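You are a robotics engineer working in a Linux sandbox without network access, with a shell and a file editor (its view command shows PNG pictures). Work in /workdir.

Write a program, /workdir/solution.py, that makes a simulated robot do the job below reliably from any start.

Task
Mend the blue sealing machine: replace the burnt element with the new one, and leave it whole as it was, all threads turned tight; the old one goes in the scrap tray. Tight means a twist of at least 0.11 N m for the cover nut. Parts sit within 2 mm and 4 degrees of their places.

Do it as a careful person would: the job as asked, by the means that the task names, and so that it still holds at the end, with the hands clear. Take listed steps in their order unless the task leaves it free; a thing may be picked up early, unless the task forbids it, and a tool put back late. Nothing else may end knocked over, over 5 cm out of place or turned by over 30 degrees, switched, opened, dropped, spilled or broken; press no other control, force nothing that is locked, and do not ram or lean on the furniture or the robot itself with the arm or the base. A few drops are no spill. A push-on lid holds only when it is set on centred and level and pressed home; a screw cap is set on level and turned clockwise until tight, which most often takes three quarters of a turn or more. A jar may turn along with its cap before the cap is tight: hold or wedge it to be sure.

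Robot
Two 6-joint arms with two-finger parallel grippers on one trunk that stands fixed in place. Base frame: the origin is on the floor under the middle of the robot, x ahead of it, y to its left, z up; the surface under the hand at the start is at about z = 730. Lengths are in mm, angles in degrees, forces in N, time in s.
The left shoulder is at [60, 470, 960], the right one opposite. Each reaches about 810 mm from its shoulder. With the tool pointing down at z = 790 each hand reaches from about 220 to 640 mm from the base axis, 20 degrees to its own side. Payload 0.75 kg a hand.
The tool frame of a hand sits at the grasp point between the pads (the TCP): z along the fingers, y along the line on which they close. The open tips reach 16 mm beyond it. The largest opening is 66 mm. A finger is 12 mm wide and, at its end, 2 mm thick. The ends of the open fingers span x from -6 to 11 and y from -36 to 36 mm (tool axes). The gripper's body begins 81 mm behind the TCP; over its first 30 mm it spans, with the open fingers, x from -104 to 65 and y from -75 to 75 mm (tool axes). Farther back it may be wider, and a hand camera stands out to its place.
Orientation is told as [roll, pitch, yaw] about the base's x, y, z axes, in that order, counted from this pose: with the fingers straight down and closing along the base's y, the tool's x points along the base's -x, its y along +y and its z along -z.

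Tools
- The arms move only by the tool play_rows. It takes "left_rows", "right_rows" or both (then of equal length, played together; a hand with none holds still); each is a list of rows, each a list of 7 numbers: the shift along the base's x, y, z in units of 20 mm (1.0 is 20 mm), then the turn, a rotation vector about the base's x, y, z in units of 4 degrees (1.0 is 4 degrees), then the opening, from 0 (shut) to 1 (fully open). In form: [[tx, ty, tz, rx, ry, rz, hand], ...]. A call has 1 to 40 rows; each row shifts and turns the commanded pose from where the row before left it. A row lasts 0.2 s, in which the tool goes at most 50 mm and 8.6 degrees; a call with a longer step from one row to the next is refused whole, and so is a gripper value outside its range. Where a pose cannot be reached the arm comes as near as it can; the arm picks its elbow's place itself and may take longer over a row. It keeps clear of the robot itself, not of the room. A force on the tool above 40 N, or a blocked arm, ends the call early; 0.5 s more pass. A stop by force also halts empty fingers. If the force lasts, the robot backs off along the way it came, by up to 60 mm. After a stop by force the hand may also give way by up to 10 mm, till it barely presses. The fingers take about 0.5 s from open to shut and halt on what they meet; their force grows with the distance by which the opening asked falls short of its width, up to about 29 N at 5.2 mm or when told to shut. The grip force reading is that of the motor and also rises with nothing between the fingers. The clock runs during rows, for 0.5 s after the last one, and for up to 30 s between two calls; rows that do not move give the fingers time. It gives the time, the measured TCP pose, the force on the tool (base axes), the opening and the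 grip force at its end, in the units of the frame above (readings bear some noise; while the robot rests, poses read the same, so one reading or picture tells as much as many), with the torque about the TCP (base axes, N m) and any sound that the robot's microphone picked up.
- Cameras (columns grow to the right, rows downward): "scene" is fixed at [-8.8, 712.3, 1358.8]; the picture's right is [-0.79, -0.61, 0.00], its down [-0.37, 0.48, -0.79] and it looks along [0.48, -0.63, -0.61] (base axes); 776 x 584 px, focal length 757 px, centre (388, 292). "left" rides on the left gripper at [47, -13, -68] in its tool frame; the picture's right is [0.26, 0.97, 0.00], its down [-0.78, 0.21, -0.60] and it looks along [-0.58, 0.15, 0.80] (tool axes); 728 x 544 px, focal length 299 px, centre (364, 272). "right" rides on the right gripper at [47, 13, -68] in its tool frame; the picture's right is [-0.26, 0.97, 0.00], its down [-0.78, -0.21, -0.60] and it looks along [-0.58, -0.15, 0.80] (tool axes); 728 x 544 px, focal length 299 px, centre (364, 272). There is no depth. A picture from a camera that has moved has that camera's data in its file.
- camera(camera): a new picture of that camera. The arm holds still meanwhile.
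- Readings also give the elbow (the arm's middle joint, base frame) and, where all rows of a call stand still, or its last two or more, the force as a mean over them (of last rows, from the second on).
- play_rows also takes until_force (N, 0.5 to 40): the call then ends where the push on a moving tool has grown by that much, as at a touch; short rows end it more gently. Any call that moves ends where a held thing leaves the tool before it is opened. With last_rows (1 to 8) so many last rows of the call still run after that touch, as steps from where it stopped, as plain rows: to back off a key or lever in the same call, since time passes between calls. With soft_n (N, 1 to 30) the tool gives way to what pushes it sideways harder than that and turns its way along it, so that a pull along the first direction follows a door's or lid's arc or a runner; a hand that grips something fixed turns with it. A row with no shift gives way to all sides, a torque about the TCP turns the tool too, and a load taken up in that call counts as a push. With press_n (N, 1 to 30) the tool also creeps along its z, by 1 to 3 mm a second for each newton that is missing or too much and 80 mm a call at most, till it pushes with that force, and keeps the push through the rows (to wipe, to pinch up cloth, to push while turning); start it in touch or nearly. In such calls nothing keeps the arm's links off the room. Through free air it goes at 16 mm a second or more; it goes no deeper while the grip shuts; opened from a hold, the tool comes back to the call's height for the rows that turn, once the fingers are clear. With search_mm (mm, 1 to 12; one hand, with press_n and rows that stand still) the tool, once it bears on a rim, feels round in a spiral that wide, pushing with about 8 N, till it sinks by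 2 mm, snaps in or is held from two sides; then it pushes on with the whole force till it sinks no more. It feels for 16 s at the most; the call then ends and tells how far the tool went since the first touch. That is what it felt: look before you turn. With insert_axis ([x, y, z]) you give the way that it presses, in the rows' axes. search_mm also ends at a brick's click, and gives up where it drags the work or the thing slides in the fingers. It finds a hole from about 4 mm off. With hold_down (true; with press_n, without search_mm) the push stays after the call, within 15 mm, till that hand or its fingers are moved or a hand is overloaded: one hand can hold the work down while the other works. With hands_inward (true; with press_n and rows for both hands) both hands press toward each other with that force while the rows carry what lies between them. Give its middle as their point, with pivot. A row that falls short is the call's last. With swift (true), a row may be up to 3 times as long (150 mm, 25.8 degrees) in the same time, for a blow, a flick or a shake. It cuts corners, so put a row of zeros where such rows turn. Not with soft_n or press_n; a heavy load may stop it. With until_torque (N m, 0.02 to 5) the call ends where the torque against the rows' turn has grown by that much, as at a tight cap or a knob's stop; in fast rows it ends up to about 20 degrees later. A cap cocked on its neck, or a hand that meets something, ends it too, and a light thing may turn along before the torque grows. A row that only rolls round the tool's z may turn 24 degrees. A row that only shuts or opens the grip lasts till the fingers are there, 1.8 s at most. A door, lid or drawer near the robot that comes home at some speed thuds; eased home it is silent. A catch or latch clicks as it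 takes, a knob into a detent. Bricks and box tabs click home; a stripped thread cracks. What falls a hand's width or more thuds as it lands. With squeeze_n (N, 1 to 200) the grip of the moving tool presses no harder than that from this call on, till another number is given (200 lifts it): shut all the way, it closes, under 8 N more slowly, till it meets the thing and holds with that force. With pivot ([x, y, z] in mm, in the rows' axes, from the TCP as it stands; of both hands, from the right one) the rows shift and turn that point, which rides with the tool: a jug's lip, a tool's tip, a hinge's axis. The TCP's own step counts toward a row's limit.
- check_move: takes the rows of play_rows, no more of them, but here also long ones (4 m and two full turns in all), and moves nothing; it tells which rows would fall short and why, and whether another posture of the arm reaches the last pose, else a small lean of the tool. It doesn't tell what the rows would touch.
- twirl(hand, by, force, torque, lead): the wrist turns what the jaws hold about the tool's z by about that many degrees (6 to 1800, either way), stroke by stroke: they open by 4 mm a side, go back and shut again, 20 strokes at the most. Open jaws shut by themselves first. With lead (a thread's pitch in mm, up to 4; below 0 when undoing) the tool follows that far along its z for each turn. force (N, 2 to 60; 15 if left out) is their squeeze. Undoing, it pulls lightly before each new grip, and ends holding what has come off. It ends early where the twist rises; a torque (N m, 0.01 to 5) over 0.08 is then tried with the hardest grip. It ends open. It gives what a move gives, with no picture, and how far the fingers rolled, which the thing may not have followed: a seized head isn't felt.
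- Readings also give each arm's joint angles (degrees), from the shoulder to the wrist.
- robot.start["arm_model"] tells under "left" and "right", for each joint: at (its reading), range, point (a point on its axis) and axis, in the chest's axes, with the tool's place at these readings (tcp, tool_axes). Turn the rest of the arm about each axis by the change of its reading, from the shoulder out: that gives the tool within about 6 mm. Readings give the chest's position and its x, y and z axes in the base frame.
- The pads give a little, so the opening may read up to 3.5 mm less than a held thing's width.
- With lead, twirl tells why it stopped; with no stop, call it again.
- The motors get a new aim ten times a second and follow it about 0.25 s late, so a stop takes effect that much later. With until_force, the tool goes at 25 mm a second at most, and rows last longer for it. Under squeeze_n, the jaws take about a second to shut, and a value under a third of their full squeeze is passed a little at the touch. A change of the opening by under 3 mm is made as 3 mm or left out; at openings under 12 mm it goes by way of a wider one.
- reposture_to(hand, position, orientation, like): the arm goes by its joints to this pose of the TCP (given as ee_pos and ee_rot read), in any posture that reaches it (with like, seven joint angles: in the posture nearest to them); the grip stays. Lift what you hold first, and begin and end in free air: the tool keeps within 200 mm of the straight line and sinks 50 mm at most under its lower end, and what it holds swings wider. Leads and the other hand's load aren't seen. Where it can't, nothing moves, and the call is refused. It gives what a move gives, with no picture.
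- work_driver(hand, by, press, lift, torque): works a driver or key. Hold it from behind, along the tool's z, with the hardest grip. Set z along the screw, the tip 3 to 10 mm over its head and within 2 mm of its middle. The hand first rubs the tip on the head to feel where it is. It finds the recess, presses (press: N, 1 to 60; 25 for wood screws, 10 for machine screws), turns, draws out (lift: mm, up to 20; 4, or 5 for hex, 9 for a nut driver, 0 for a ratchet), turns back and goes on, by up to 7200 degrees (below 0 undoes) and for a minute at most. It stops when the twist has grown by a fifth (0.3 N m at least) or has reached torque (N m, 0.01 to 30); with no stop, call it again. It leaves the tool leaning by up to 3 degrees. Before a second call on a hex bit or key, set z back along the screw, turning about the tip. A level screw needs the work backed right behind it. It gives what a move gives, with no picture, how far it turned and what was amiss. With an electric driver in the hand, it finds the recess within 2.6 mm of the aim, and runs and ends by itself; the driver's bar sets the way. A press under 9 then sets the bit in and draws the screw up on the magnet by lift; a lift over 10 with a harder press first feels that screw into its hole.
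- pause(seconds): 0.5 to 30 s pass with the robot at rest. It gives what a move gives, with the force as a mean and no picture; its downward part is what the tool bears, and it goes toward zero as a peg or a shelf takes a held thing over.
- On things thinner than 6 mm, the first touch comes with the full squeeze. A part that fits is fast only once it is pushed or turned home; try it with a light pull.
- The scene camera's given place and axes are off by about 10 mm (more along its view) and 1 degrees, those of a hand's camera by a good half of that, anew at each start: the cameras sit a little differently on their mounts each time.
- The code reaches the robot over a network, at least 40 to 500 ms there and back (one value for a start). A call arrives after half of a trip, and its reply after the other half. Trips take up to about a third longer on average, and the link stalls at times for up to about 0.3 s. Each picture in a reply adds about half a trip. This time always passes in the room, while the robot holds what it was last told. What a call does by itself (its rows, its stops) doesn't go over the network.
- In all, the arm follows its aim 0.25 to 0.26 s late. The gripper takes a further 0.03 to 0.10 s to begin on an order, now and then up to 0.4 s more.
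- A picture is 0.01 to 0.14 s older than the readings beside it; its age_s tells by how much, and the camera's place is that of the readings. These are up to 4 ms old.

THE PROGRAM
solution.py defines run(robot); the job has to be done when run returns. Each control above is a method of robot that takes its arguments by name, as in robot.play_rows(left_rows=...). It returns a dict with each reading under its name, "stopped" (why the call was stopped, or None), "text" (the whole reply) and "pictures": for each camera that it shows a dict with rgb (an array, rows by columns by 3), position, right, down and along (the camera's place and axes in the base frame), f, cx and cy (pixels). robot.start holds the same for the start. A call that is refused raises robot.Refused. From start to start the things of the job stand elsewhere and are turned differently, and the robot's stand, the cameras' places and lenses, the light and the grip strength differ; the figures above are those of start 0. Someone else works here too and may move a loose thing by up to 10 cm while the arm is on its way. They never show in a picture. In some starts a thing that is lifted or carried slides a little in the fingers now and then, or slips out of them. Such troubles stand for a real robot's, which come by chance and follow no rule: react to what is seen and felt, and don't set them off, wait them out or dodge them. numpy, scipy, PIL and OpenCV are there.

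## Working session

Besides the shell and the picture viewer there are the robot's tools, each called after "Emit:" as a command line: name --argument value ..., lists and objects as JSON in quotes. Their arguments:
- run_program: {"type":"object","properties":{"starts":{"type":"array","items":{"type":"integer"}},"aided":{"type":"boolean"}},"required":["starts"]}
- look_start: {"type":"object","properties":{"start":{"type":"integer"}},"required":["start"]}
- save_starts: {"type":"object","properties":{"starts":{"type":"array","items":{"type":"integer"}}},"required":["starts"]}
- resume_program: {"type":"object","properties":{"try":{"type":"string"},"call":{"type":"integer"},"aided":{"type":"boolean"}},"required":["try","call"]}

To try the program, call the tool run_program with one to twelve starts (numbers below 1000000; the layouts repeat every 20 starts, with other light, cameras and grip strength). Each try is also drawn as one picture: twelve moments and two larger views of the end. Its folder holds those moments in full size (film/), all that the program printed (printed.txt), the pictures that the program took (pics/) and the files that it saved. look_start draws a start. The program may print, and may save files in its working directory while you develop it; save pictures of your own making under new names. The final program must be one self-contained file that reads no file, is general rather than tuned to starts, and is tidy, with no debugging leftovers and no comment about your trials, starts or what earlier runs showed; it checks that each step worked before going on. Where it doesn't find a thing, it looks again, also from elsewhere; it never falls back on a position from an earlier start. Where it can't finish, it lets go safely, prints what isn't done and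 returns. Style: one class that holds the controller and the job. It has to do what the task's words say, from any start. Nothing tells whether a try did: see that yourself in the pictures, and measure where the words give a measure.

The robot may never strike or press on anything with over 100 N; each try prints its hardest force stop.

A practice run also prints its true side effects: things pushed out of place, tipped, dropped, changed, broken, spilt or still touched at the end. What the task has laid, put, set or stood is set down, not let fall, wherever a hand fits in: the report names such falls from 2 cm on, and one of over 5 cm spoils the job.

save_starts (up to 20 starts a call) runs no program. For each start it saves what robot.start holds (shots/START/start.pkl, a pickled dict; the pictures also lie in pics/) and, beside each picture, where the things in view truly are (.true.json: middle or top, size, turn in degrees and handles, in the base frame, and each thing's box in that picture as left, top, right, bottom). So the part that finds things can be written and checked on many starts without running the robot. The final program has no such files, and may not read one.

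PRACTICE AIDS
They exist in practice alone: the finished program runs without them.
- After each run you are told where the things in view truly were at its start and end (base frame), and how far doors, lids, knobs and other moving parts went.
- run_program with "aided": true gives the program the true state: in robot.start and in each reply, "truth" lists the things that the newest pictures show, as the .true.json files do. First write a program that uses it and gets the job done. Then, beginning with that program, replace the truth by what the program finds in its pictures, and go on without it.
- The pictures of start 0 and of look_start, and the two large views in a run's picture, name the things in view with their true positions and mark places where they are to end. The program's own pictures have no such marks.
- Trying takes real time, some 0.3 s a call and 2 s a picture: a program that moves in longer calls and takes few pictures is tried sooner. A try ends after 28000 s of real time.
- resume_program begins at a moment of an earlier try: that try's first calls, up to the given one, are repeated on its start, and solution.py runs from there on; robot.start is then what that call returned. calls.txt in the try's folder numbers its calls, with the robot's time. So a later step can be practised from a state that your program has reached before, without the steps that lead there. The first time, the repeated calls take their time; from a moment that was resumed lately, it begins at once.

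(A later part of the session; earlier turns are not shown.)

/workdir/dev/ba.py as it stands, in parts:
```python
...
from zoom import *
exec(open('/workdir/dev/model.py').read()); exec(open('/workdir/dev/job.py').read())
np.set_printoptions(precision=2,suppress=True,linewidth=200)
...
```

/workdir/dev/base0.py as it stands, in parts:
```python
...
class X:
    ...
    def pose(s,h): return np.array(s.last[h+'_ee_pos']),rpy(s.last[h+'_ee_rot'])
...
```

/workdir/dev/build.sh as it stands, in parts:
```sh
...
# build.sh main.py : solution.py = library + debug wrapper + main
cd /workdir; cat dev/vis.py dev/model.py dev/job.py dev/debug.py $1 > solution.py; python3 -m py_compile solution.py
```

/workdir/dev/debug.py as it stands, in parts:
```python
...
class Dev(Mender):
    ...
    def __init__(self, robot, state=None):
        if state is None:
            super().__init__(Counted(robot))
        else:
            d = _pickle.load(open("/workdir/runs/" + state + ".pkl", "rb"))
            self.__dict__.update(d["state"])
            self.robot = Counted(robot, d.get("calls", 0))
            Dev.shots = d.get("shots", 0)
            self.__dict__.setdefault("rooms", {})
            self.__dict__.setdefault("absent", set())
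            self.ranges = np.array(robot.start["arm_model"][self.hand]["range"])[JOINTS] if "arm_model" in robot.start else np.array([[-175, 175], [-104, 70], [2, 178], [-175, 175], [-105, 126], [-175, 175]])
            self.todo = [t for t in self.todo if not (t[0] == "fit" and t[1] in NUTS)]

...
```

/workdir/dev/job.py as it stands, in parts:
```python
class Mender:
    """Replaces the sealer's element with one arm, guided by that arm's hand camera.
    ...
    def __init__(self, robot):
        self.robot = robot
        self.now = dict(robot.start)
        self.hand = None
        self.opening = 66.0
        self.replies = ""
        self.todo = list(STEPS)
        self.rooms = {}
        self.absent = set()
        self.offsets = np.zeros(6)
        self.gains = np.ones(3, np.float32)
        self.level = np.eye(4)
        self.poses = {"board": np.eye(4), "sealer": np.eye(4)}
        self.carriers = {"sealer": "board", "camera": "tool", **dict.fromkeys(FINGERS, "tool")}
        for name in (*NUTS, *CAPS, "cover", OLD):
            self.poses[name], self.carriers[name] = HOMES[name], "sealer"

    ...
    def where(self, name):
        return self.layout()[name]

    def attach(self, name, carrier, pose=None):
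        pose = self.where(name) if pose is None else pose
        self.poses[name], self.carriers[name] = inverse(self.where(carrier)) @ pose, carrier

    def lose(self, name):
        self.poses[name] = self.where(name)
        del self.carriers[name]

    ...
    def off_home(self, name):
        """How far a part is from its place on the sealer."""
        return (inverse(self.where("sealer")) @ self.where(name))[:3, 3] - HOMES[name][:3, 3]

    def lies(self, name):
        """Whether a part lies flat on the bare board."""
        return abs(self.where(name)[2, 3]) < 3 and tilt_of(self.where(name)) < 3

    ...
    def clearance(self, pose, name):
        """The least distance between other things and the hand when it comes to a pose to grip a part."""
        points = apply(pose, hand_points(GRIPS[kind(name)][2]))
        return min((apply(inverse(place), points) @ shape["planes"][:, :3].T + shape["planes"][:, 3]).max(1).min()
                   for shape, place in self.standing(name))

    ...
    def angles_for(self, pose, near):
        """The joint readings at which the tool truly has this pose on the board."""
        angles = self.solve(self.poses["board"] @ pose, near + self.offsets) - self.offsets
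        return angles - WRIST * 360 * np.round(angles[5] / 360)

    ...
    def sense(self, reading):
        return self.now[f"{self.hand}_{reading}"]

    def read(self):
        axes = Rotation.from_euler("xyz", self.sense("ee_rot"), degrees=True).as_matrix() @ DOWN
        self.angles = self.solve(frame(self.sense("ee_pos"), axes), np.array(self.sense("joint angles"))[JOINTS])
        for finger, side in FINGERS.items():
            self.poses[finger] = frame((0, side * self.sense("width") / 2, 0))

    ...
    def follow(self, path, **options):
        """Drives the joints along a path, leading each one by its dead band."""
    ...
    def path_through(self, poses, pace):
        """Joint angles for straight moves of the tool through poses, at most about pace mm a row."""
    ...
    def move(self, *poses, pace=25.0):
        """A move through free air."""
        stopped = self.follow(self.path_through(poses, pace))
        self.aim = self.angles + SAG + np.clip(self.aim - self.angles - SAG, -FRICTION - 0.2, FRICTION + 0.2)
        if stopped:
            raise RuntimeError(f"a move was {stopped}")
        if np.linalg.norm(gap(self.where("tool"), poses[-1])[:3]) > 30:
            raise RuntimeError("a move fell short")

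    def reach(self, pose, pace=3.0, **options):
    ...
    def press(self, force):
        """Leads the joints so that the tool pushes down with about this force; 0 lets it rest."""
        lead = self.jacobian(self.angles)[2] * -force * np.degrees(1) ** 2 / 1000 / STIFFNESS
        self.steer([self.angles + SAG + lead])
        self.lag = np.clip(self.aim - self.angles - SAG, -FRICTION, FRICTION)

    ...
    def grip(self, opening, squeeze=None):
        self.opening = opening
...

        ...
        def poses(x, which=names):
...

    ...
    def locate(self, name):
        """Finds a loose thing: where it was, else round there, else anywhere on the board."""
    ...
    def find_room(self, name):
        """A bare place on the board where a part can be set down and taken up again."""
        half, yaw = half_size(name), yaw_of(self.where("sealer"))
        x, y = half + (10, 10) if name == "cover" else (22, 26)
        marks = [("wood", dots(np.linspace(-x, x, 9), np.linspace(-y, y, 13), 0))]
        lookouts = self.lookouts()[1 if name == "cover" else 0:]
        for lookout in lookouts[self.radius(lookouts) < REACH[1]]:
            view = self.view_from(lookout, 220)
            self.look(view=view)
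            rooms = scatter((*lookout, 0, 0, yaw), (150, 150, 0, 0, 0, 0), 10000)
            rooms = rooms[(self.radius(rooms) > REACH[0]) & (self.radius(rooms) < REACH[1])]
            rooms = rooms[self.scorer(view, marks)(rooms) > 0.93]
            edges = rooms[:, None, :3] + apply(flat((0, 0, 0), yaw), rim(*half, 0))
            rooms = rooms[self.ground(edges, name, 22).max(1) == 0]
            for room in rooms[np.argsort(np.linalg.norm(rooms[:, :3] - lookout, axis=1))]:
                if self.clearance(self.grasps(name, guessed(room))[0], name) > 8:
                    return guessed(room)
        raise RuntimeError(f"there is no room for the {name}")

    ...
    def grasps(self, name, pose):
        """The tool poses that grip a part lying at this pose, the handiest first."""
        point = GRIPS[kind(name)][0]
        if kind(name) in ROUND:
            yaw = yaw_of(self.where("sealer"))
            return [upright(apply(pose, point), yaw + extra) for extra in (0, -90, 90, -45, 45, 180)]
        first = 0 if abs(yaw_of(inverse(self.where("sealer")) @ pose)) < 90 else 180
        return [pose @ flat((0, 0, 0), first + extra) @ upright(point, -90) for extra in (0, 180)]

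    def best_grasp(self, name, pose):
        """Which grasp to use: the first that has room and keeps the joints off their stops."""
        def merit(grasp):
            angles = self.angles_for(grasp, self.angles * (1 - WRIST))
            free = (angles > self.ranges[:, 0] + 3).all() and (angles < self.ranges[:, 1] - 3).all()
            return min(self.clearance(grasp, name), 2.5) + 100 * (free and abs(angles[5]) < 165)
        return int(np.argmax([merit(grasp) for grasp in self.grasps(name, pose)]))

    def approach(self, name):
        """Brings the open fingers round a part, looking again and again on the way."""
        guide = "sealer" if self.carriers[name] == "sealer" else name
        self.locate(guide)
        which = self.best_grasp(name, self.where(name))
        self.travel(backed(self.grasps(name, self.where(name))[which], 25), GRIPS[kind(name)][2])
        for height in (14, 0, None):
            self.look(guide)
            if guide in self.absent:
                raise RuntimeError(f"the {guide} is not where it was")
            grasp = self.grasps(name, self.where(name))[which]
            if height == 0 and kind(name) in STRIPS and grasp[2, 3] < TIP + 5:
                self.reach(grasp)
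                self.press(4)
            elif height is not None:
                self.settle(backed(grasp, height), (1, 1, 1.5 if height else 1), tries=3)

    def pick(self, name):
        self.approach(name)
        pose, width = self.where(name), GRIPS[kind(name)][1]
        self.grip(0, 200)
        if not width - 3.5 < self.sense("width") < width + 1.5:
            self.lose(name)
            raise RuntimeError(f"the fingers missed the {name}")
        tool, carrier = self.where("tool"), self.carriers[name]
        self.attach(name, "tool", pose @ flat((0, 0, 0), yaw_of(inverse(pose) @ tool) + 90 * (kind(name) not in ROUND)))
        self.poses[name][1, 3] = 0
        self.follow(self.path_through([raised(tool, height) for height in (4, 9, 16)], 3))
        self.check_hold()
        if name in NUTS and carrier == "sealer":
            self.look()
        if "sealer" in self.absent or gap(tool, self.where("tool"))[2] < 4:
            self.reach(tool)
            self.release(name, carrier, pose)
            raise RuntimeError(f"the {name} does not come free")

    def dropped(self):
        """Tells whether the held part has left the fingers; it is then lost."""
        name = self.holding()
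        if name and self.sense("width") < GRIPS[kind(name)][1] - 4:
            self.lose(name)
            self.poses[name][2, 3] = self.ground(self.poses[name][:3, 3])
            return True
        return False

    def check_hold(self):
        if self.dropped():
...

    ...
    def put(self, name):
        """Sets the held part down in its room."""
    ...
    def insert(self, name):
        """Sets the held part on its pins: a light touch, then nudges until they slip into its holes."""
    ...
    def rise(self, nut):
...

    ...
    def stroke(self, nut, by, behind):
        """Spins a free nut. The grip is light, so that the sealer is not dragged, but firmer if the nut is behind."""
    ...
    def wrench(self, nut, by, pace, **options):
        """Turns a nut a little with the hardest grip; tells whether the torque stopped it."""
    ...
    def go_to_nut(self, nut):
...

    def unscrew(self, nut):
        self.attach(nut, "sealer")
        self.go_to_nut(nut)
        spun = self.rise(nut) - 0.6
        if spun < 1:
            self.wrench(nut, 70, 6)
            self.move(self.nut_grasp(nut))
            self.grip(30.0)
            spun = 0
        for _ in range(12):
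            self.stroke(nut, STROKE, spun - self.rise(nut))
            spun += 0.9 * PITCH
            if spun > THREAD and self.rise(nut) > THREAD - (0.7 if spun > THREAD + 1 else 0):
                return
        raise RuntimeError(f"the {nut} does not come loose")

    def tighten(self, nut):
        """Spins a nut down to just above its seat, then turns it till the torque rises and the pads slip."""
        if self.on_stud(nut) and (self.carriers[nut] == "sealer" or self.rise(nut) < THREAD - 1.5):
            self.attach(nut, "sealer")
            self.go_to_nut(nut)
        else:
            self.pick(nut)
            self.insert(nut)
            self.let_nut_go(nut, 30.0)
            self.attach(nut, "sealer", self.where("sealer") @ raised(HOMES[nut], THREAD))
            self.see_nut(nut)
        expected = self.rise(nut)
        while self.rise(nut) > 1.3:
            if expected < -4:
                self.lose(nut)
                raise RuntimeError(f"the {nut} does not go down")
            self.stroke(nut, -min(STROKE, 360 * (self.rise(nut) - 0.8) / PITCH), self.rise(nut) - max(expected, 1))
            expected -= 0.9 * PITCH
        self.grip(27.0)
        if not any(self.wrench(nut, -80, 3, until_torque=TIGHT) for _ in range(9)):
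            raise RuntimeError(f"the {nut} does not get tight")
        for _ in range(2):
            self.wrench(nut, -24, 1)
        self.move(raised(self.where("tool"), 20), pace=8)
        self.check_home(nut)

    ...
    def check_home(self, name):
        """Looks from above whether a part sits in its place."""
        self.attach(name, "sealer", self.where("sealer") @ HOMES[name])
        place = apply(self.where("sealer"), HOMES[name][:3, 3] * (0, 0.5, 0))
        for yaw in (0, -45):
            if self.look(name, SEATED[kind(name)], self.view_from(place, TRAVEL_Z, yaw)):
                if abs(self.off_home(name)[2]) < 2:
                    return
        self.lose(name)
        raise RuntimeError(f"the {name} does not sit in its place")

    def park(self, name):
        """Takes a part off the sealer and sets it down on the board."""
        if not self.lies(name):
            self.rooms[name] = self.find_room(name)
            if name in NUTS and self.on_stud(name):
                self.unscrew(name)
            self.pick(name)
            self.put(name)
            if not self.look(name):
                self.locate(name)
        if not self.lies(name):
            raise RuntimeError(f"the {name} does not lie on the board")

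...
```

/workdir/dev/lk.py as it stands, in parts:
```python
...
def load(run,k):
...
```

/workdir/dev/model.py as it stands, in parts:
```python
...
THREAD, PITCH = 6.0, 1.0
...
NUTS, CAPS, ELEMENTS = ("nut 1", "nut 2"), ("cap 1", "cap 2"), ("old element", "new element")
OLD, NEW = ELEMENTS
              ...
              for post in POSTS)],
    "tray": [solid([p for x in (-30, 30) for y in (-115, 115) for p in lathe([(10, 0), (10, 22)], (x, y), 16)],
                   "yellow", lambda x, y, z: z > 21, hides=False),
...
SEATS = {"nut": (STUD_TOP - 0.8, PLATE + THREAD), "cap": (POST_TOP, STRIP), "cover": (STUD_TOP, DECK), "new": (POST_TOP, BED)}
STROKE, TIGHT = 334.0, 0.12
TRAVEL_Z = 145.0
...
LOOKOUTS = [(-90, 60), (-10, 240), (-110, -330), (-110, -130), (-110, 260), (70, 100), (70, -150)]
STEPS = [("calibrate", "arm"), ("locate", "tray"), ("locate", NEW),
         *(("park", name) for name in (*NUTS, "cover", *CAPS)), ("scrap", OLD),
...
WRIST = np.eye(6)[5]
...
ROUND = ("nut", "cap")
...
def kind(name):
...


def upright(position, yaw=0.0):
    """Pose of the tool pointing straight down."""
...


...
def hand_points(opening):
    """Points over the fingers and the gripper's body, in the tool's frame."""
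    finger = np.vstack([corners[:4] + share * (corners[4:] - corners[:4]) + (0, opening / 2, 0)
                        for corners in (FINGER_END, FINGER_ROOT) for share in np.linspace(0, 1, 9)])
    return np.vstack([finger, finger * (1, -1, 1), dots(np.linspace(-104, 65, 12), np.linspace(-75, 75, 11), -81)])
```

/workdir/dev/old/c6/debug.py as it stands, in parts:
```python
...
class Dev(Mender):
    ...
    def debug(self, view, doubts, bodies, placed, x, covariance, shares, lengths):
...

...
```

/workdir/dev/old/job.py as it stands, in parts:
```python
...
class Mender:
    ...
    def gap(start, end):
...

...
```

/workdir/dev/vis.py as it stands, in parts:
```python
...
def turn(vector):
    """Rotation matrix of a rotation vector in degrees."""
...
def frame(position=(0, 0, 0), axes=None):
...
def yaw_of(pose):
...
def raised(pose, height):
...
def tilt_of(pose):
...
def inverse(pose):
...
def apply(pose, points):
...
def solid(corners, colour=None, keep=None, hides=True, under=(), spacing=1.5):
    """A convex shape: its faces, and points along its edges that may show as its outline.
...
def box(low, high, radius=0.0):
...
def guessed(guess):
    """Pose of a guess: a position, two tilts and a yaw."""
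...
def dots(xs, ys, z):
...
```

```bash
cd /workdir; python3 - <<'E'
import re
j=open('dev/job.py').read(); m=open('dev/model.py').read()
def rep(s,a,b):
    assert s.count(a)==1,(a,s.count(a)); return s.replace(a,b)
j=rep(j,'''        self.absent = set()
        self.offsets''','''        self.absent = set()
        self.tried = []
        self.offsets''')
j=rep(j,'''            raise RuntimeError(f"a move was {stopped}")
''','''            raise RuntimeError(f"a move was {stopped}")
        if self.sense("contact_force")[2] > 15:
            raise RuntimeError("something is in the way")
''')
j=rep(j,'''        """Which grasp to use: the first that has room and keeps the joints off their stops."""
        def merit(grasp):
            angles = self.angles_for(grasp, self.angles * (1 - WRIST))
            free = (angles > self.ranges[:, 0] + 3).all() and (angles < self.ranges[:, 1] - 3).all()
            return min(self.clearance(grasp, name), 2.5) + 100 * (free and abs(angles[5]) < 165)
        return int(np.argmax([merit(grasp) for grasp in self.grasps(name, pose)]))
''','''        """Which grasp to use: the first that has room, keeps the joints off their stops and has not failed."""
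        def merit(which, grasp):
            angles = self.angles_for(grasp, self.angles * (1 - WRIST))
            free = (angles > self.ranges[:, 0] + 3).all() and (angles < self.ranges[:, 1] - 3).all()
            failures = self.tried.count((name, which)) if kind(name) in ROUND and self.lies(name) else 0
            return min(self.clearance(grasp, name), 2.5) - 3 * failures + 100 * (free and abs(angles[5]) < 165)
        return int(np.argmax([merit(*option) for option in enumerate(self.grasps(name, pose))]))
''')
j=rep(j,'''        which = self.best_grasp(name, self.where(name))
''','''        which = self.best_grasp(name, self.where(name))
        self.tried.append((name, which))
''')
j=rep(j,'''        self.follow(self.path_through([raised(tool, height) for height in (4, 9, 16)], 3))
        self.check_hold()
''','''        for force in (13, 17, 21, 25) if name in CAPS and carrier == "sealer" else ():
            if gap(tool, self.where("tool"))[2] < 3:
                self.press(-force)
        risen = gap(tool, self.where("tool"))[2]
        self.follow(self.path_through([raised(tool, risen + height) for height in (4, 9, 16)], 3))
        self.check_hold()
''')
j=rep(j,'''            raise RuntimeError(f"the {name} does not come free")
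''','''            raise RuntimeError(f"the {name} does not come free")
        self.tried = []
''')
j=rep(j,'''            if spun > THREAD and self.rise(nut) > THREAD - (0.7 if spun > THREAD + 1 else 0):
''','''            if spun > THREAD and self.rise(nut) > THREAD - 0.8 * (spun - THREAD):
''')
j=rep(j,'''            self.attach(nut, "sealer")
            self.go_to_nut(nut)
        else:''','''            self.attach(nut, "sealer")
            self.go_to_nut(nut)
            left = self.rise(nut) - 1
        else:''')
j=rep(j,'''        expected = self.rise(nut)
        while self.rise(nut) > 1.3:
            if expected < -4:
                self.lose(nut)
                raise RuntimeError(f"the {nut} does not go down")
            self.stroke(nut, -min(STROKE, 360 * (self.rise(nut) - 0.8) / PITCH), self.rise(nut) - max(expected, 1))
            expected -= 0.9 * PITCH
        self.grip(27.0)
        if not any(self.wrench(nut, -80, 3, until_torque=TIGHT) for _ in range(9)):
''','''            left = THREAD
        while (rise := max(left, self.rise(nut) - 2)) > 0.6:
            if left < -4:
                self.lose(nut)
                raise RuntimeError(f"the {nut} does not go down")
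            by = min(STROKE, 360 * (rise - 0.3) / PITCH)
            self.stroke(nut, -by, self.rise(nut) - max(left, 1))
            left -= by / 360 * PITCH
        self.grip(27.0)
        if not any(self.wrench(nut, -80, 3, until_torque=TIGHT) for _ in range(20)):
''')
j=rep(j,'''                if abs(self.off_home(name)[2]) < 2:
''','''                if abs(self.off_home(name)[2]) < 2.5 and tilt_of(self.poses[name]) < 2:
''')
j=rep(j,'''                if self.clearance(self.grasps(name, guessed(room))[0], name) > 8:''','''                if self.clearance(self.grasps(name, guessed(room))[0], name) > 12:''')
j=rep(j,'''    def park(self, name):''','''    def survey(self, name):
        """Finds the new element, and notes the two blocks that bear it as things in the hand's way."""
        self.locate(name)
        if self.where(name)[2, 3] > 10:
            self.attach("blocks", "board", self.where(name))

    def park(self, name):''')
m=rep(m,'''("locate", NEW),''','''("survey", NEW),''')
m=rep(m,'''    "tray": [solid([p for''','''    "blocks": [solid(box((-5, y - 5, -14), (5, y + 5, -0.5))) for y in (-60, 60)],
    "tray": [solid([p for''')
m=rep(m,'''    finger = np.vstack([corners[:4] + share * (corners[4:] - corners[:4]) + (0, opening / 2, 0)
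                        for corners in (FINGER_END, FINGER_ROOT) for share in np.linspace(0, 1, 9)])
''','''    finger = np.vstack([corners[:4] + share * (corners[4:] - corners[:4]) for corners in (FINGER_END, FINGER_ROOT)
                        for share in np.linspace(0, 1, 9)] + [dots((-18, 16), range(8, 63, 9), -24)])
    finger += (0, opening / 2, 0)
''')
open('dev/job.py','w').write(j); open('dev/model.py','w').write(m)
d=open('dev/debug.py').read()
d=rep(d,'''            self.__dict__.setdefault("absent", set())
''','''            self.__dict__.setdefault("absent", set())
            self.__dict__.setdefault("tried", [])
''')
open('dev/debug.py','w').write(d)
E
grep -n "" runs/035_start49/log.txt | grep -E "stopped|MISHAP|checkpoint" | cut -c1-220; python3 --version
```

```text
21:== checkpoint calibrate_arm 19 51.6
28:== checkpoint locate_tray 23 60.7
39:== checkpoint locate_newelement 27 74.5
154:== checkpoint park_nut1 131 268.3
284:== checkpoint park_nut2 250 482.8
309:== checkpoint park_cover 273 526.7
336:== checkpoint park_cap1 297 571.3
365:== checkpoint park_cap2 323 617.5
396:== checkpoint scrap_oldelement 352 681.0
428:== MISHAP fit ('new element',) RuntimeError('the new element does not sit in its place') check_home <- fit <- wrapped
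430:== checkpoint mishap1 383 742.5
466:== checkpoint fit_newelement 414 799.3
497:== checkpoint fit_cap1 442 843.0
527:== checkpoint fit_cap2 469 891.3
557:== checkpoint fit_cover 497 951.0
649:   [582] stopped in row 16 (left hand): the held thing left the tool; the commanded pose is now the measured one
668:   [599] stopped in row 7 (left hand): the torque grew by the amount asked; the commanded pose is now the measured one
698:== checkpoint tighten_nut1 623 1181.2
706:   [631] stopped in row 2 (left hand): the force on the tool passed its limit at 40 N (the readings are from after the stop); the commanded pose is now the measured one
708:== MISHAP tighten ('nut 2',) RuntimeError('a move was stopped in row 2 (left hand): the force on the tool passed its limit at 40 N (the readings are from after the stop); the commanded pose is now the measured one') 
710:== checkpoint mishap2 631 1192.7
721:   [642] stopped in row 3 (left hand): the force on the tool passed its limit at 40 N (the readings are from after the stop); the commanded pose is now the measured one
723:== MISHAP tighten ('nut 2',) RuntimeError('a move was stopped in row 3 (left hand): the force on the tool passed its limit at 40 N (the readings are from after the stop); the commanded pose is now the measured one') 
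725:== checkpoint mishap3 642 1210.0
736:   [653] stopped in row 3 (left hand): the force on the tool passed its limit at 40 N (the readings are from after the stop); the commanded pose is now the measured one
738:== MISHAP tighten ('nut 2',) RuntimeError('a move was stopped in row 3 (left hand): the force on the tool passed its limit at 40 N (the readings are from after the stop); the commanded pose is now the measured one') 
740:== checkpoint mishap4 653 1227.5
753:   [666] stopped in row 1 (left hand): the force on the tool passed its limit at 40 N (the readings are from after the stop); the commanded pose is now the measured one
860:   [763] stopped in row 19 (left hand): the torque grew by the amount asked; the commanded pose is now the measured one
888:== checkpoint tighten_nut2 785 1490.0
901:== checkpoint inspect_sealer 792 1502.6
Python 3.13.15
```

```bash
cd /workdir; sed -n '557,760p' runs/035_start49/log.txt | grep -vE "^look" | cut -c1-200 | awk 'NR<=14 || (NR>=70)' | sed 's/ M=.*w=/ w=/; s/lag=.*//' | head -150
```

```text
== checkpoint fit_cover 497 951.0
      . [498] t=954.3 p=[-60.49  60.25 147.94] yaw=0.3 tilt=[ 0.28 -0.26] F=[4.7, -5.0, -0.9] w=65.9 g=0.0 
      . [500] t=957.7 p=[-73.19  62.45  44.73] yaw=-0.0 tilt=[ 0.05 -0.27] F=[0.4, -0.8, 3.1] w=32.0 g=0.1 
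      . [502] t=959.5 p=[-74.3   65.22  35.01] yaw=0.3 tilt=[-0.05  0.43] F=[-2.5, 3.5, 2.2] w=32.0 g=0.1 
      . [503] t=960.8 p=[-71.75  61.47  35.98] yaw=0.4 tilt=[-0.21  0.24] F=[-5.3, 3.3, 2.7] w=32.0 g=0.0 
      . [504] t=962.2 p=[-70.07  60.24  36.87] yaw=-0.4 tilt=[ 0.38 -0.32] F=[4.6, -4.3, -4.6] w=32.0 g=0.1 
      . [506] t=964.0 p=[-72.17  63.41  19.77] yaw=-0.3 tilt=[-0.08  0.21] F=[-1.2, 1.6, 2.4] w=32.0 g=0.0 
      . [507] t=965.3 p=[-71.9   62.53  21.16] yaw=0.2 tilt=[-0.05  0.01] F=[-0.3, 0.2, -4.6] w=32.0 g=0.2 
      . [509] t=967.2 p=[-71.36  61.2   20.98] yaw=0.5 tilt=[-0.05 -0.16] F=[1.2, -2.1, 0.5] w=20.5 g=32.5 
      . [510] t=970.2 p=[-71.54  61.39  38.83] yaw=0.5 tilt=[-0.04 -0.04] F=[0.0, -0.3, -5.2] w=20.5 g=33.5 
      . [511] t=973.8 p=[-25.8   44.98 102.09] yaw=-0.5 tilt=[-0.62 -0.08] F=[0.1, -1.6, 2.9] w=20.5 g=32.9 
      . [513] t=975.5 p=[-24.14  46.49  93.16] yaw=0.1 tilt=[-0.02  0.22] F=[2.0, -0.5, 3.0] w=20.5 g=32.7 
      . [514] t=976.9 p=[-27.32  40.61  96.25] yaw=0.4 tilt=[-0.05 -0.49] F=[3.8, -1.7, -3.4] w=20.5 g=33.4 
      . [515] t=978.2 p=[-27.26  41.71  94.5 ] yaw=-0.4 tilt=[-0.1  -0.09] F=[-5.1, 2.3, 1.6] w=20.5 g=32.8 
      . [571] t=1084.4 p=[-29.06  42.75  87.69] yaw=124.3 tilt=[-0.04  0.21] F=[-5.4, 3.7, 0.8] w=30.2 g=0.0 
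      . [572] t=1086.4 p=[-28.26  42.93  87.58] yaw=124.3 tilt=[-0.04  0.21] F=[-5.4, 2.9, 2.6] w=20.9 g=7.4 
      . [573] t=1087.8 p=[-28.36  42.94  87.58] yaw=124.3 tilt=[-0.04  0.21] F=[-1.1, -0.2, 1.2] w=20.9 g=7.7 
      . [574] t=1092.1 p=[-28.45  42.36  87.09] yaw=150.9 tilt=[-0.17  0.37] F=[1.8, -0.7, 3.2] w=21.2 g=8.3 
      . [575] t=1093.5 p=[-28.55  42.26  87.09] yaw=150.9 tilt=[-0.17  0.37] F=[-0.8, 0.8, -1.0] w=21.2 g=7.9 
      . [576] t=1094.8 p=[-28.55  42.26  87.19] yaw=150.9 tilt=[-0.17  0.37] F=[-0.3, 1.5, 0.2] w=30.2 g=0.0 
      . [577] t=1097.9 p=[-28.25  42.12  87.3 ] yaw=-0.6 tilt=[-0.03  0.36] F=[0.7, 0.4, -0.8] w=30.2 g=0.0 
   rise 1.65 [[348.0, 232.0, 808.0, -40.0, 0], [305.0, 305.0, 748.0, 138.0, 0]] [[373.0, 191.0, 794.0, -89.0, 0]]
      . [579] t=1100.7 p=[-28.89  41.79  87.5 ] yaw=109.3 tilt=[-0.15  0.44] F=[-1.1, 1.5, -0.3] w=30.2 g=0.0 
      . [580] t=1102.6 p=[-28.38  42.37  87.51] yaw=109.7 tilt=[-0.04  0.47] F=[-0.8, 0.8, -0.1] w=21.2 g=7.9 
      . [581] t=1104.0 p=[-28.38  42.37  87.51] yaw=109.7 tilt=[-0.04  0.47] F=[0.0, 0.5, 3.2] w=21.2 g=7.9 
   [582] stopped in row 16 (left hand): the held thing left the tool; the commanded pose is now the measured one
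      . [582] t=1108.7 p=[-23.84  39.3   88.27] yaw=164.7 tilt=[ 0.9  -0.17] F=[-0.7, 0.2, 0.8] w=0.0 g=23.5 
      . [583] t=1110.0 p=[-23.26  38.41  89.26] yaw=164.8 tilt=[ 0.89 -0.26] F=[1.0, -1.0, -3.5] w=0.0 g=23.4 
      . [584] t=1111.5 p=[-22.56  38.18  89.66] yaw=164.8 tilt=[ 0.99 -0.28] F=[1.6, -0.6, -4.1] w=29.9 g=0.1 
      . [585] t=1113.5 p=[-18.86  34.49 114.32] yaw=165.0 tilt=[ 1.73 -1.02] F=[0.0, 0.1, -4.8] w=29.9 g=0.1 
      . [586] t=1116.5 p=[-19.09  31.92 120.54] yaw=-1.2 tilt=[ 0.97 -0.46] F=[-3.4, 4.5, 0.7] w=29.9 g=0.0 
   rise 0.77 [[339.0, 233.0, 807.0, 135.0, 0], [305.0, 305.0, 748.0, 138.0, 0]] [[366.0, 193.0, 794.0, -86.0, 0]]
      . [588] t=1118.2 p=[-10.62  29.58 120.39] yaw=-4.3 tilt=[ 1.28 -0.42] F=[-3.2, 1.9, 0.8] w=27.0 g=0.1 
      . [589] t=1121.4 p=[-25.85  42.53  94.53] yaw=40.4 tilt=[-0.63 -0.64] F=[1.7, -0.4, 2.8] w=27.0 g=0.1 
      . [590] t=1122.7 p=[-25.69  45.42  94.74] yaw=40.4 tilt=[-0.38 -0.01] F=[3.6, -2.9, -3.8] w=27.0 g=0.1 
      . [591] t=1124.1 p=[-25.14  44.21  98.13] yaw=40.4 tilt=[0.3  0.19] F=[-1.1, 0.3, -4.8] w=27.0 g=0.1 
      . [592] t=1125.4 p=[-26.56  44.25  81.47] yaw=40.3 tilt=[ 0.2  -0.04] F=[0.9, -0.5, 3.0] w=27.0 g=0.1 
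      . [593] t=1126.8 p=[-27.84  43.32  81.63] yaw=40.2 tilt=[-0.22 -0.02] F=[-4.4, 4.3, -0.2] w=27.0 g=0.0 
      . [594] t=1128.2 p=[-25.98  42.37  84.14] yaw=39.3 tilt=[ 0.03 -0.14] F=[1.1, -2.2, -3.4] w=27.0 g=0.0 
      . [595] t=1129.6 p=[-25.88  43.94  81.91] yaw=39.9 tilt=[0.08 0.4 ] F=[-1.7, 0.0, 2.1] w=27.0 g=0.0 
      . [596] t=1130.9 p=[-26.49  44.09  82.64] yaw=39.8 tilt=[ 0.03 -0.16] F=[4.8, -4.9, -2.8] w=27.0 g=0.0 
      . [597] t=1132.5 p=[-26.15  43.54  82.83] yaw=39.8 tilt=[ 0.17 -0.31] F=[4.2, -4.9, 0.1] w=20.9 g=33.0 
      . [598] t=1133.8 p=[-26.16  43.52  82.83] yaw=39.8 tilt=[ 0.24 -0.38] F=[-0.2, 0.5, 0.4] w=20.9 g=33.2 
   [599] stopped in row 7 (left hand): the torque grew by the amount asked; the commanded pose is now the measured one
      . [599] t=1136.9 p=[-25.54  43.11  82.59] yaw=22.4 tilt=[-0.03 -0.47] F=[1.0, -0.4, 0.4] w=20.5 g=33.1 
      . [600] t=1138.3 p=[-25.51  43.    82.61] yaw=22.8 tilt=[ 0.04 -0.35] F=[0.4, 0.8, -6.5] w=20.5 g=33.4 
      . [601] t=1139.6 p=[-24.01  41.75  84.11] yaw=22.8 tilt=[ 0.36 -0.53] F=[-0.4, 0.6, -4.1] w=26.6 g=0.0 
   wrench -80 True [ 3.85  1.55 24.32]
      . [602] t=1141.3 p=[-24.27  41.33  85.33] yaw=11.8 tilt=[ 0.17 -0.3 ] F=[-4.8, 4.1, 0.0] w=26.6 g=0.0 
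      . [603] t=1142.7 p=[-23.67  40.59  84.63] yaw=11.8 tilt=[ 0.54 -0.52] F=[2.7, -0.7, 1.9] w=26.6 g=0.3 
      . [604] t=1144.1 p=[-25.66  42.56  83.04] yaw=12.2 tilt=[-0.11  0.02] F=[-0.5, 0.5, 1.3] w=26.6 g=0.0 
      . [605] t=1145.6 p=[-25.75  42.47  83.05] yaw=12.2 tilt=[-0.13  0.11] F=[-1.8, 1.6, 0.3] w=20.5 g=33.5 
      . [606] t=1147.0 p=[-25.78  42.39  83.13] yaw=12.3 tilt=[-0.21 -0.01] F=[-0.7, 0.9, -6.3] w=20.5 g=32.9 
      . [607] t=1152.9 p=[-25.42  41.83  83.95] yaw=-10.0 tilt=[-0.61 -0.39] F=[-3.4, 1.8, -10.0] w=20.9 g=33.2 
      . [608] t=1154.3 p=[-26.72  41.63  84.07] yaw=-9.6 tilt=[-1.24 -0.62] F=[-2.6, 2.7, -9.2] w=20.9 g=33.2 
      . [609] t=1155.8 p=[-25.82  41.06  84.89] yaw=-9.6 tilt=[-1.12 -0.52] F=[0.7, 0.8, -4.3] w=26.6 g=0.0 
   wrench -24 False [ 1.77  0.35 25.14]
      . [610] t=1158.2 p=[-20.22  41.39  87.34] yaw=12.1 tilt=[ 1.04 -0.79] F=[6.0, -2.4, -3.7] w=26.6 g=0.5 
      . [611] t=1159.5 p=[-25.94  40.03  86.04] yaw=12.2 tilt=[ 0.31 -0.29] F=[0.0, -0.5, 1.8] w=26.6 g=0.4 
      . [612] t=1160.9 p=[-28.18  41.41  83.43] yaw=11.8 tilt=[ 0.05 -0.25] F=[0.4, -1.3, 2.7] w=26.6 g=0.0 
      . [613] t=1162.3 p=[-27.33  43.49  80.49] yaw=11.4 tilt=[-0.27  0.51] F=[-5.5, 2.1, 1.4] w=26.6 g=0.1 
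      . [614] t=1163.6 p=[-25.92  41.03  83.32] yaw=12.4 tilt=[ 0.07 -0.26] F=[0.7, -1.7, -4.6] w=26.6 g=0.0 
      . [615] t=1165.2 p=[-26.18  42.28  83.45] yaw=12.5 tilt=[ 0.03 -0.07] F=[1.0, -0.9, -0.5] w=20.5 g=33.3 
      . [616] t=1166.5 p=[-26.18  42.38  83.45] yaw=12.6 tilt=[ 0.03 -0.07] F=[2.5, -0.9, 0.8] w=20.5 g=32.7 
      . [617] t=1172.5 p=[-25.87  40.98  83.88] yaw=-9.9 tilt=[-0.2  -0.45] F=[0.2, -2.9, -0.8] w=20.9 g=33.0 
      . [618] t=1173.8 p=[-25.88  40.88  83.87] yaw=-10.1 tilt=[-0.21 -0.45] F=[-0.6, -0.5, -0.7] w=20.9 g=33.3 
      . [619] t=1175.4 p=[-25.72  40.57  83.96] yaw=-10.0 tilt=[-0.22 -0.55] F=[0.3, -0.2, -1.6] w=26.6 g=0.1 
   wrench -24 False [ 2.35  0.73 24.18]
      . [620] t=1177.3 p=[-25.37  40.   104.05] yaw=-9.8 tilt=[-0.44 -0.61] F=[-0.6, -1.2, -5.2] w=26.6 g=0.0 
      . [621] t=1179.1 p=[-23.08  39.18 145.93] yaw=-9.5 tilt=[-0.15 -0.43] F=[0.5, 0.2, -4.5] w=26.6 g=0.2 
      . [622] t=1181.2 p=[ 12.36  21.7  145.05] yaw=0.1 tilt=[-0.04  0.  ] F=[-6.5, 3.9, 0.2] w=65.9 g=0.0 
   truth new(369,194,805;-85;0) cover(368,194,803;-85;0) cap(362,281,815;-87;0) cap(376,106,815;-89;0) nut(338,233,807;121;0) nut(305,305,748;138;0) old(260,19,746;-90;0) sealer(365,193,794;-85;0) tra
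== checkpoint tighten_nut1 623 1181.2
      . [624] t=1184.7 p=[-43.07 115.43 149.09] yaw=0.1 tilt=[ 0.64 -0.13] F=[5.5, -4.4, -1.3] w=65.9 g=0.0 
      . [626] t=1188.1 p=[-52.26 116.98  47.45] yaw=0.6 tilt=[ 0.03 -0.3 ] F=[1.3, -1.2, 3.0] w=31.7 g=0.1 
      . [628] t=1189.8 p=[-54.03 115.78  38.46] yaw=-0.6 tilt=[-0.01  0.02] F=[-7.5, 4.5, 8.6] w=31.7 g=0.1 
      . [629] t=1191.2 p=[-54.22 114.69  37.45] yaw=-0.7 tilt=[-0.12  0.11] F=[-12.0, 6.3, 13.6] w=31.0 g=0.1 
   [631] stopped in row 2 (left hand): the force on the tool passed its limit at 40 N (the readings are from after the stop); the commanded pose is now the measured one
      . [631] t=1192.7 p=[-56.98 112.94  31.6 ] yaw=-0.9 tilt=[-0.43  0.13] F=[2.4, -3.3, -3.8] w=31.7 g=0.0 
== MISHAP tighten ('nut 2',) RuntimeError('a move was stopped in row 2 (left hand): the force on the tool passed its limit at 40 N (the readings are from after the stop); the commanded pose is now the
   truth new(369,194,805;-85;0) cover(368,194,803;-85;0) cap(362,281,815;-87;0) cap(376,106,815;-89;0) nut(338,233,807;121;0) nut(305,305,748;138;0) old(260,19,746;-90;0) sealer(365,193,794;-85;0) tra
== checkpoint mishap2 631 1192.7
      . [632] t=1194.1 p=[-55.58 111.36  35.1 ] yaw=-0.9 tilt=[-0.19 -0.03] F=[-1.3, -1.0, -4.9] w=31.7 g=0.3 
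      . [633] t=1198.4 p=[-48.23 108.42 151.87] yaw=-0.3 tilt=[ 1.43 -1.19] F=[-0.2, -0.5, -4.1] w=31.7 g=0.1 
      . [634] t=1200.4 p=[-40.87 114.25 150.53] yaw=0.1 tilt=[ 0.65 -0.38] F=[-4.9, 1.4, -0.6] w=65.9 g=0.0 
      . [636] t=1203.8 p=[-50.19 115.8   50.22] yaw=0.1 tilt=[ 0.37 -0.22] F=[0.1, 0.6, 3.3] w=31.7 g=0.0 
      . [638] t=1205.6 p=[-52.86 114.22  38.87] yaw=-0.3 tilt=[ 0.32 -0.07] F=[0.1, 0.6, 4.8] w=31.7 g=0.2 
      . [639] t=1206.9 p=[-54.97 114.36  34.43] yaw=-0.3 tilt=[-0.11 -0.12] F=[-2.4, 0.5, 4.1] w=31.7 g=0.1 
      . [640] t=1208.3 p=[-55.04 114.94  34.85] yaw=-0.1 tilt=[-0.31  0.17] F=[-3.0, 0.8, -4.6] w=31.7 g=0.5 
   [642] stopped in row 3 (left hand): the force on the tool passed its limit at 40 N (the readings are from after the stop); the commanded pose is now the measured one
      . [642] t=1210.0 p=[-56.8  115.04  29.22] yaw=-1.5 tilt=[-0.16  0.3 ] F=[1.4, 0.3, -5.1] w=31.7 g=0.0 
== MISHAP tighten ('nut 2',) RuntimeError('a move was stopped in row 3 (left hand): the force on the tool passed its limit at 40 N (the readings are from after the stop); the commanded pose is now the
   truth new(370,194,805;-86;0) cover(369,194,803;-86;0) cap(363,281,815;-88;0) cap(376,106,815;-89;0) nut(338,233,807;121;0) nut(305,305,748;138;0) old(260,19,746;-90;0) sealer(365,193,794;-86;0) tra
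== checkpoint mishap3 642 1210.0
      . [643] t=1211.3 p=[-55.4  112.53  32.17] yaw=-0.8 tilt=[-0.01 -0.29] F=[-2.5, -0.3, -5.5] w=31.7 g=0.3 
      . [644] t=1215.8 p=[-47.62 109.5  154.71] yaw=0.1 tilt=[ 1.57 -1.1 ] F=[-0.7, -0.4, -5.0] w=31.7 g=0.0 
      . [645] t=1217.8 p=[-41.73 113.6  150.28] yaw=0.5 tilt=[ 0.6  -0.73] F=[-6.1, 2.5, 0.9] w=65.9 g=0.0 
      . [647] t=1221.2 p=[-50.13 116.49  49.31] yaw=0.5 tilt=[ 0.49 -0.17] F=[1.1, 1.2, 3.2] w=31.7 g=0.1 
      . [649] t=1223.0 p=[-53.15 113.12  37.13] yaw=0.0 tilt=[ 0.46 -0.38] F=[-1.7, 1.6, 7.5] w=31.7 g=0.1 
      . [650] t=1224.3 p=[-55.43 114.94  35.04] yaw=-0.4 tilt=[-0.28  0.19] F=[-3.6, 2.6, 2.3] w=31.7 g=0.1 
      . [651] t=1225.7 p=[-53.4  115.66  36.27] yaw=-0.1 tilt=[0.03 0.31] F=[-1.0, -0.6, -6.0] w=31.7 g=0.2 
   [653] stopped in row 3 (left hand): the force on the tool passed its limit at 40 N (the readings are from after the stop); the commanded pose is now the measured one
      . [653] t=1227.5 p=[-56.42 114.17  27.74] yaw=-1.3 tilt=[-0.27  0.2 ] F=[3.0, -1.5, -3.5] w=31.7 g=0.0 
== MISHAP tighten ('nut 2',) RuntimeError('a move was stopped in row 3 (left hand): the force on the tool passed its limit at 40 N (the readings are from after the stop); the commanded pose is now the
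   truth new(370,194,805;-86;0) cover(369,194,803;-86;0) cap(364,281,815;-88;0) cap(376,106,815;-89;0) nut(339,233,807;121;0) nut(305,305,748;138;0) old(260,19,746;-90;0) sealer(366,193,794;-86;0) tra
== checkpoint mishap4 653 1227.5
      . [654] t=1228.8 p=[-55.75 113.27  29.74] yaw=-1.2 tilt=[-0.25  0.22] F=[-2.5, 2.0, -5.4] w=31.7 g=0.1 
      . [655] t=1233.4 p=[-49.34 108.78 151.73] yaw=-0.6 tilt=[ 1.2  -0.91] F=[-0.4, 0.5, -4.1] w=31.7 g=0.1 
      . [656] t=1235.3 p=[-42.36 112.14 148.44] yaw=0.3 tilt=[ 0.67 -0.52] F=[-5.0, 2.1, -0.9] w=65.9 g=0.0 
      . [658] t=1238.8 p=[-49.97 114.62  50.95] yaw=-0.2 tilt=[ 0.59 -0.28] F=[0.8, 1.0, 2.5] w=31.7 g=0.0 
      . [660] t=1240.5 p=[-53.21 114.68  36.63] yaw=0.0 tilt=[-0.01 -0.26] F=[0.9, -0.4, 3.3] w=31.7 g=0.0 
      . [662] t=1242.3 p=[-56.41 113.05  25.54] yaw=-0.8 tilt=[ 0.07 -0.06] F=[-6.2, 2.2, 16.3] w=31.3 g=0.1 
      . [663] t=1243.6 p=[-56.31 112.92  24.64] yaw=-0.9 tilt=[0.06 0.04] F=[-17.3, 5.1, 24.9] w=31.0 g=0.1 
      . [664] t=1245.0 p=[-56.8  112.43  24.61] yaw=-0.4 tilt=[-0.33 -0.08] F=[-22.9, 6.8, 29.1] w=30.6 g=0.1 
   [666] stopped in row 1 (left hand): the force on the tool passed its limit at 40 N (the readings are from after the stop); the commanded pose is now the measured one
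      . [666] t=1246.3 p=[-56.8  108.35  24.49] yaw=-1.0 tilt=[-0.42 -0.19] F=[0.5, -0.8, 4.1] w=20.5 g=33.4 
      . [667] t=1249.2 p=[-53.71 105.84  44.28] yaw=-0.9 tilt=[ 0.23 -0.83] F=[-1.5, 0.5, -6.3] w=20.5 g=33.2 
      . [668] t=1254.2 p=[ 28.76 -40.91 108.  ] yaw=-0.1 tilt=[-0.19 -0.15] F=[0.5, 0.2, 4.1] w=20.5 g=33.0 
      . [670] t=1256.1 p=[ 26.86 -40.82  96.44] yaw=-0.3 tilt=[-0.15 -0.04] F=[1.3, 0.9, 2.1] w=20.5 g=33.0 
      . [671] t=1258.2 p=[ 26.12 -42.64  89.7 ] yaw=-0.4 tilt=[-0.37 -0.17] F=[-0.2, 1.8, 5.9] w=20.5 g=32.7 
      . [672] t=1259.8 p=[ 26.21 -42.65  89.6 ] yaw=-0.2 tilt=[-0.36 -0.18] F=[-3.8, 3.6, 9.0] w=20.5 g=33.5 
```

```bash
cd /workdir; python3 - <<'E'
m=open('dev/model.py').read()
def rep(s,a,b):
    assert s.count(a)==1,(a,s.count(a)); return s.replace(a,b)
m=rep(m,'''    finger = np.vstack([corners[:4] + share * (corners[4:] - corners[:4]) for corners in (FINGER_END, FINGER_ROOT)
                        for share in np.linspace(0, 1, 9)] + [dots((-18, 16), range(8, 63, 9), -24)])
    finger += (0, opening / 2, 0)
''','''    finger = [corners[:4] + share * (corners[4:] - corners[:4])
              for corners in (FINGER_END, FINGER_ROOT) for share in np.linspace(0, 1, 9)]
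    link = dots((-18, 18), (0, 8, 17, 26), -16) + dots((-18, 18), (34, 42), -35)
    finger = np.vstack([*finger, link]) + (0, opening / 2, 0)
''')
open('dev/model.py','w').write(m)
E
cat > /tmp/t7.py <<'E'
exec(open('/workdir/dev/lk.py').read().split("if __name__")[0])
def ck(run,name):
    d=pickle.load(open(f'/workdir/runs/{run}/{name}.pkl','rb'))
    m=Mender.__new__(Mender); m.__dict__.update(d['state']); m.tried=[]; return m
for run,c,names in [('035_start49','tighten_nut1',['nut 2']),('035_start50','park_cap1',['cap 2']),('035_start50','park_cover',['cap 1']),('035_start40','park_cap2',[OLD,NEW,*NUTS,*CAPS,'cover']),('035_start48','park_cap2',[OLD,NEW,*NUTS,*CAPS,'cover']),('035_start40','locate_newelement',NUTS)]:
    m=ck(run,c)
    if m.where(NEW)[2,3]>10: m.attach('blocks','board',m.where(NEW))
    for n in names:
        print(run,c,n,m.where(n)[:3,3],[round(m.clearance(g,n),1) for g in m.grasps(n,m.where(n))],m.best_grasp(n,m.where(n)))
E
python3 /tmp/t7.py
```

```text
035_start49 tighten_nut1 nut 2 [-75.43 114.63   0.11] [np.float64(-4.7), np.float64(-18.9), np.float64(-18.9), np.float64(-15.3), np.float64(-18.9), np.float64(-5.8)] 0
035_start50 park_cap1 cap 2 [ -3.02 -88.87  67.  ] [np.float64(-5.8), np.float64(6.8), np.float64(6.8), np.float64(-7.2), np.float64(-7.2), np.float64(-5.8)] 1
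035_start50 park_cover cap 1 [-17.98  84.7   67.  ] [np.float64(3.0), np.float64(6.8), np.float64(6.8), np.float64(3.0), np.float64(3.0), np.float64(3.0)] 0
035_start40 park_cap2 old element [-0.55  0.33 63.  ] [np.float64(3.5), np.float64(3.5)] 0
035_start40 park_cap2 new element [-114.43  110.48   15.26] [np.float64(8.3), np.float64(8.3)] 0
035_start40 park_cap2 nut 1 [-73.5   66.06  -0.08] [np.float64(11.5), np.float64(-11.1), np.float64(-11.1), np.float64(-11.5), np.float64(-11.5), np.float64(8.7)] 0
035_start40 park_cap2 nut 2 [-72.57  19.21   0.04] [np.float64(12.0), np.float64(-12.0), np.float64(-12.0), np.float64(-12.4), np.float64(-12.4), np.float64(8.0)] 0
035_start40 park_cap2 cap 1 [-73.33 106.96   0.09] [np.float64(9.1), np.float64(-6.8), np.float64(-6.8), np.float64(-8.0), np.float64(-8.0), np.float64(9.0)] 0
035_start40 park_cap2 cap 2 [-76.45 149.07   0.07] [np.float64(13.2), np.float64(-3.7), np.float64(-4.6), np.float64(6.3), np.float64(-2.9), np.float64(12.0)] 0
035_start40 park_cap2 cover [ -7.95 238.7    0.1 ] [np.float64(36.0), np.float64(40.4)] 0
035_start48 park_cap2 old element [-4.93 -0.43 63.  ] [np.float64(3.5), np.float64(3.5)] 0
035_start48 park_cap2 new element [-113.81  110.33   14.6 ] [np.float64(8.3), np.float64(8.3)] 0
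035_start48 park_cap2 nut 1 [-72.43  57.97   0.06] [np.float64(5.5), np.float64(-18.5), np.float64(-18.5), np.float64(-18.9), np.float64(-18.9), np.float64(1.8)] 0
035_start48 park_cap2 nut 2 [-151.45   38.83    0.02] [np.float64(14.8), np.float64(4.9), np.float64(4.6), np.float64(8.3), np.float64(7.3), np.float64(13.9)] 0
035_start48 park_cap2 cap 1 [-74.55  12.11   0.03] [np.float64(11.2), np.float64(-10.3), np.float64(-10.3), np.float64(-11.5), np.float64(-11.5), np.float64(5.8)] 0
035_start48 park_cap2 cap 2 [-151.14   -5.21    0.03] [np.float64(11.8), np.float64(6.9), np.float64(11.7), np.float64(10.4), np.float64(16.4), np.float64(12.2)] 0
035_start48 park_cap2 cover [-102.11 -384.08    0.01] [np.float64(18.7), np.float64(18.7)] 0
035_start40 locate_newelement nut 1 [-28.  42.  59.] [np.float64(6.0), np.float64(-2.7), np.float64(-2.7), np.float64(-0.4), np.float64(-0.4), np.float64(5.1)] 0
035_start40 locate_newelement nut 2 [ 28. -42.  59.] [np.float64(6.0), np.float64(0.0), np.float64(0.0), np.float64(-0.7), np.float64(-0.7), np.float64(6.0)] 0
```

```bash
cd /workdir; python3 - <<'E'
j=open('dev/job.py').read()
def rep(s,a,b):
    assert s.count(a)==1,(a,s.count(a)); return s.replace(a,b)
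j=rep(j,'''            for room in rooms[np.argsort(np.linalg.norm(rooms[:, :3] - lookout, axis=1))]:
                if self.clearance(self.grasps(name, guessed(room))[0], name) > 12:
                    return guessed(room)
''','''            rooms = rooms[np.argsort(np.linalg.norm(rooms[:, :3] - lookout, axis=1))][:500]
            clear = np.array([self.clearance(self.grasps(name, guessed(room))[0], name) for room in rooms])
            if (clear > 8).any():
                return guessed(rooms[np.argmax(np.minimum(clear, 18))])
''')
j=rep(j,'''            yaw = yaw_of(self.where("sealer"))
            return [upright(apply(pose, point), yaw + extra) for extra in (0, -90, 90, -45, 45, 180)]
''','''            yaw, pads = yaw_of(self.where("sealer")), frame((2, 0, 10))
            straight = [upright(apply(pose, point), yaw + extra) for extra in (0, -90, 90, -45, 45, 180)]
            leans = [pads @ frame(axes=turn((0, lean, 0))) @ inverse(pads) for lean in (LEAN, -LEAN)]
            return straight + [grasp @ lean for grasp in straight for lean in leans if pose[2, 3] < 3]
''')
j=rep(j,'''    def dropped(self):''','''    def fetch(self, name):
        """Takes up a part that is to be fitted; if the hand has to lean for it, it is first moved into the open."""
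        self.pick(name)
        if kind(name) in ROUND and tilt_of(self.poses[name]) > LEAN / 2:
            self.rooms[name] = self.find_room(name)
            self.put(name)
            self.pick(name)

    def dropped(self):''')
j=rep(j,'''            self.pick(nut)
            self.insert(nut)''','''            self.fetch(nut)
            self.insert(nut)''')
j=rep(j,'''        self.pick(name)
        self.replies = ""''','''        self.fetch(name)
        self.replies = ""''')
open('dev/job.py','w').write(j)
m=open('dev/model.py').read()
m=rep(m,"STROKE, TIGHT = 334.0, 0.12","STROKE, TIGHT, LEAN = 334.0, 0.12, 22.0")
open('dev/model.py','w').write(m)
E
cat > /tmp/t8.py <<'E'
exec(open('/tmp/t7.py').read().split("for run,c")[0])
import time,re
np.set_printoptions(precision=0,suppress=True,linewidth=200)
m=ck('035_start49','tighten_nut1'); n='nut 2'
print(np.array([m.clearance(g,n) for g in m.grasps(n,m.where(n))]),m.best_grasp(n,m.where(n)))
for run in sorted(glob.glob('/workdir/runs/035_*')):
    run=run.split('/')[-1]
    # first lookout view
    for k in range(8,30):
        try: d=load(run,k)
        except Exception: continue
        mm=d['m']
        if 'doubts' in d and mm.todo[0]==('park','nut 1') and mm.where('tool')[2,3]>200: break
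    mm.tried=[]
    mm.attach('blocks','board',mm.where(NEW))
    mm.view_from=lambda *a: d['view']; mm.look=lambda **k: True
    out=[]
    t=time.time()
    for n in (*NUTS,*CAPS):
        r=mm.find_room(n); mm.attach(n,'board',r); out.append(np.r_[r[:2,3],mm.clearance(mm.grasps(n,r)[0],n)])
    print(run,mm.hand,mm.poses['board'][:2,3],*out,round(time.time()-t,1))
E
python3 /tmp/t8.py
```

```text
[ -5. -19. -19. -15. -19.  -6. -13.   7. -28. -15. -16. -27. -21.  -7. -28. -13.   3. -18.] 7
035_start40 left [376. 197.] [-47. 210.  17.] [-74. 122.  14.] [-77.  -4.  16.] [-76.  42.  16.] 0.9
035_start41 left [389. 252.] [ -2. 210.  17.] [-47. 210.  17.] [-77.  -4.  16.] [-76.  42.  16.] 1.2
035_start42 left [381. 193.] [-70. 207.  19.] [ -2. 210.  17.] [-77.  -4.  16.] [-76.  42.  16.] 1.4
035_start43 left [366. 175.] [-68. 208.  19.] [-15. 208.  16.] [-74. 119.  16.] [-74.  46.  16.] 1.3
035_start44 left [388. 144.] [-156.  129.   19.] [-74. 206.  19.] [-31. 209.  19.] [-77.  -4.  16.] 1.5
035_start45 left [377. 187.] [-70. 207.  19.] [ -7. 209.  17.] [-74.  -2.  16.] [-74.  67.  16.] 1.1
035_start46 left [394. 197.] [-74. 206.  19.] [-27. 209.  16.] [ 57. 208.  18.] [-74. 138.  16.] 1.4
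035_start47 right [ 420. -147.] [-75.  45.  15.] [-75.  95.  15.] [-77. 161.  16.] [-154.   -8.   16.] 0.5
035_start48 right [ 436. -167.] [-155.    5.   19.] [-74.  91.  14.] [-75. 166.  16.] [-75.   4.  16.] 0.5
035_start49 left [386. 200.] [-68. 208.  19.] [-22. 208.  15.] [-74.  37.  16.] [-74. 140.  16.] 1.1
035_start50 right [ 434. -158.] [-157.  -10.   17.] [-75.  -3.  15.] [-75. 160.  16.] [-75. 110.  16.] 0.6
035_start58 right [ 422. -149.] [-152.   52.   27.] [-155.   -2.   19.] [-187.  -77.   26.] [-75.  95.  17.] 0.7
```

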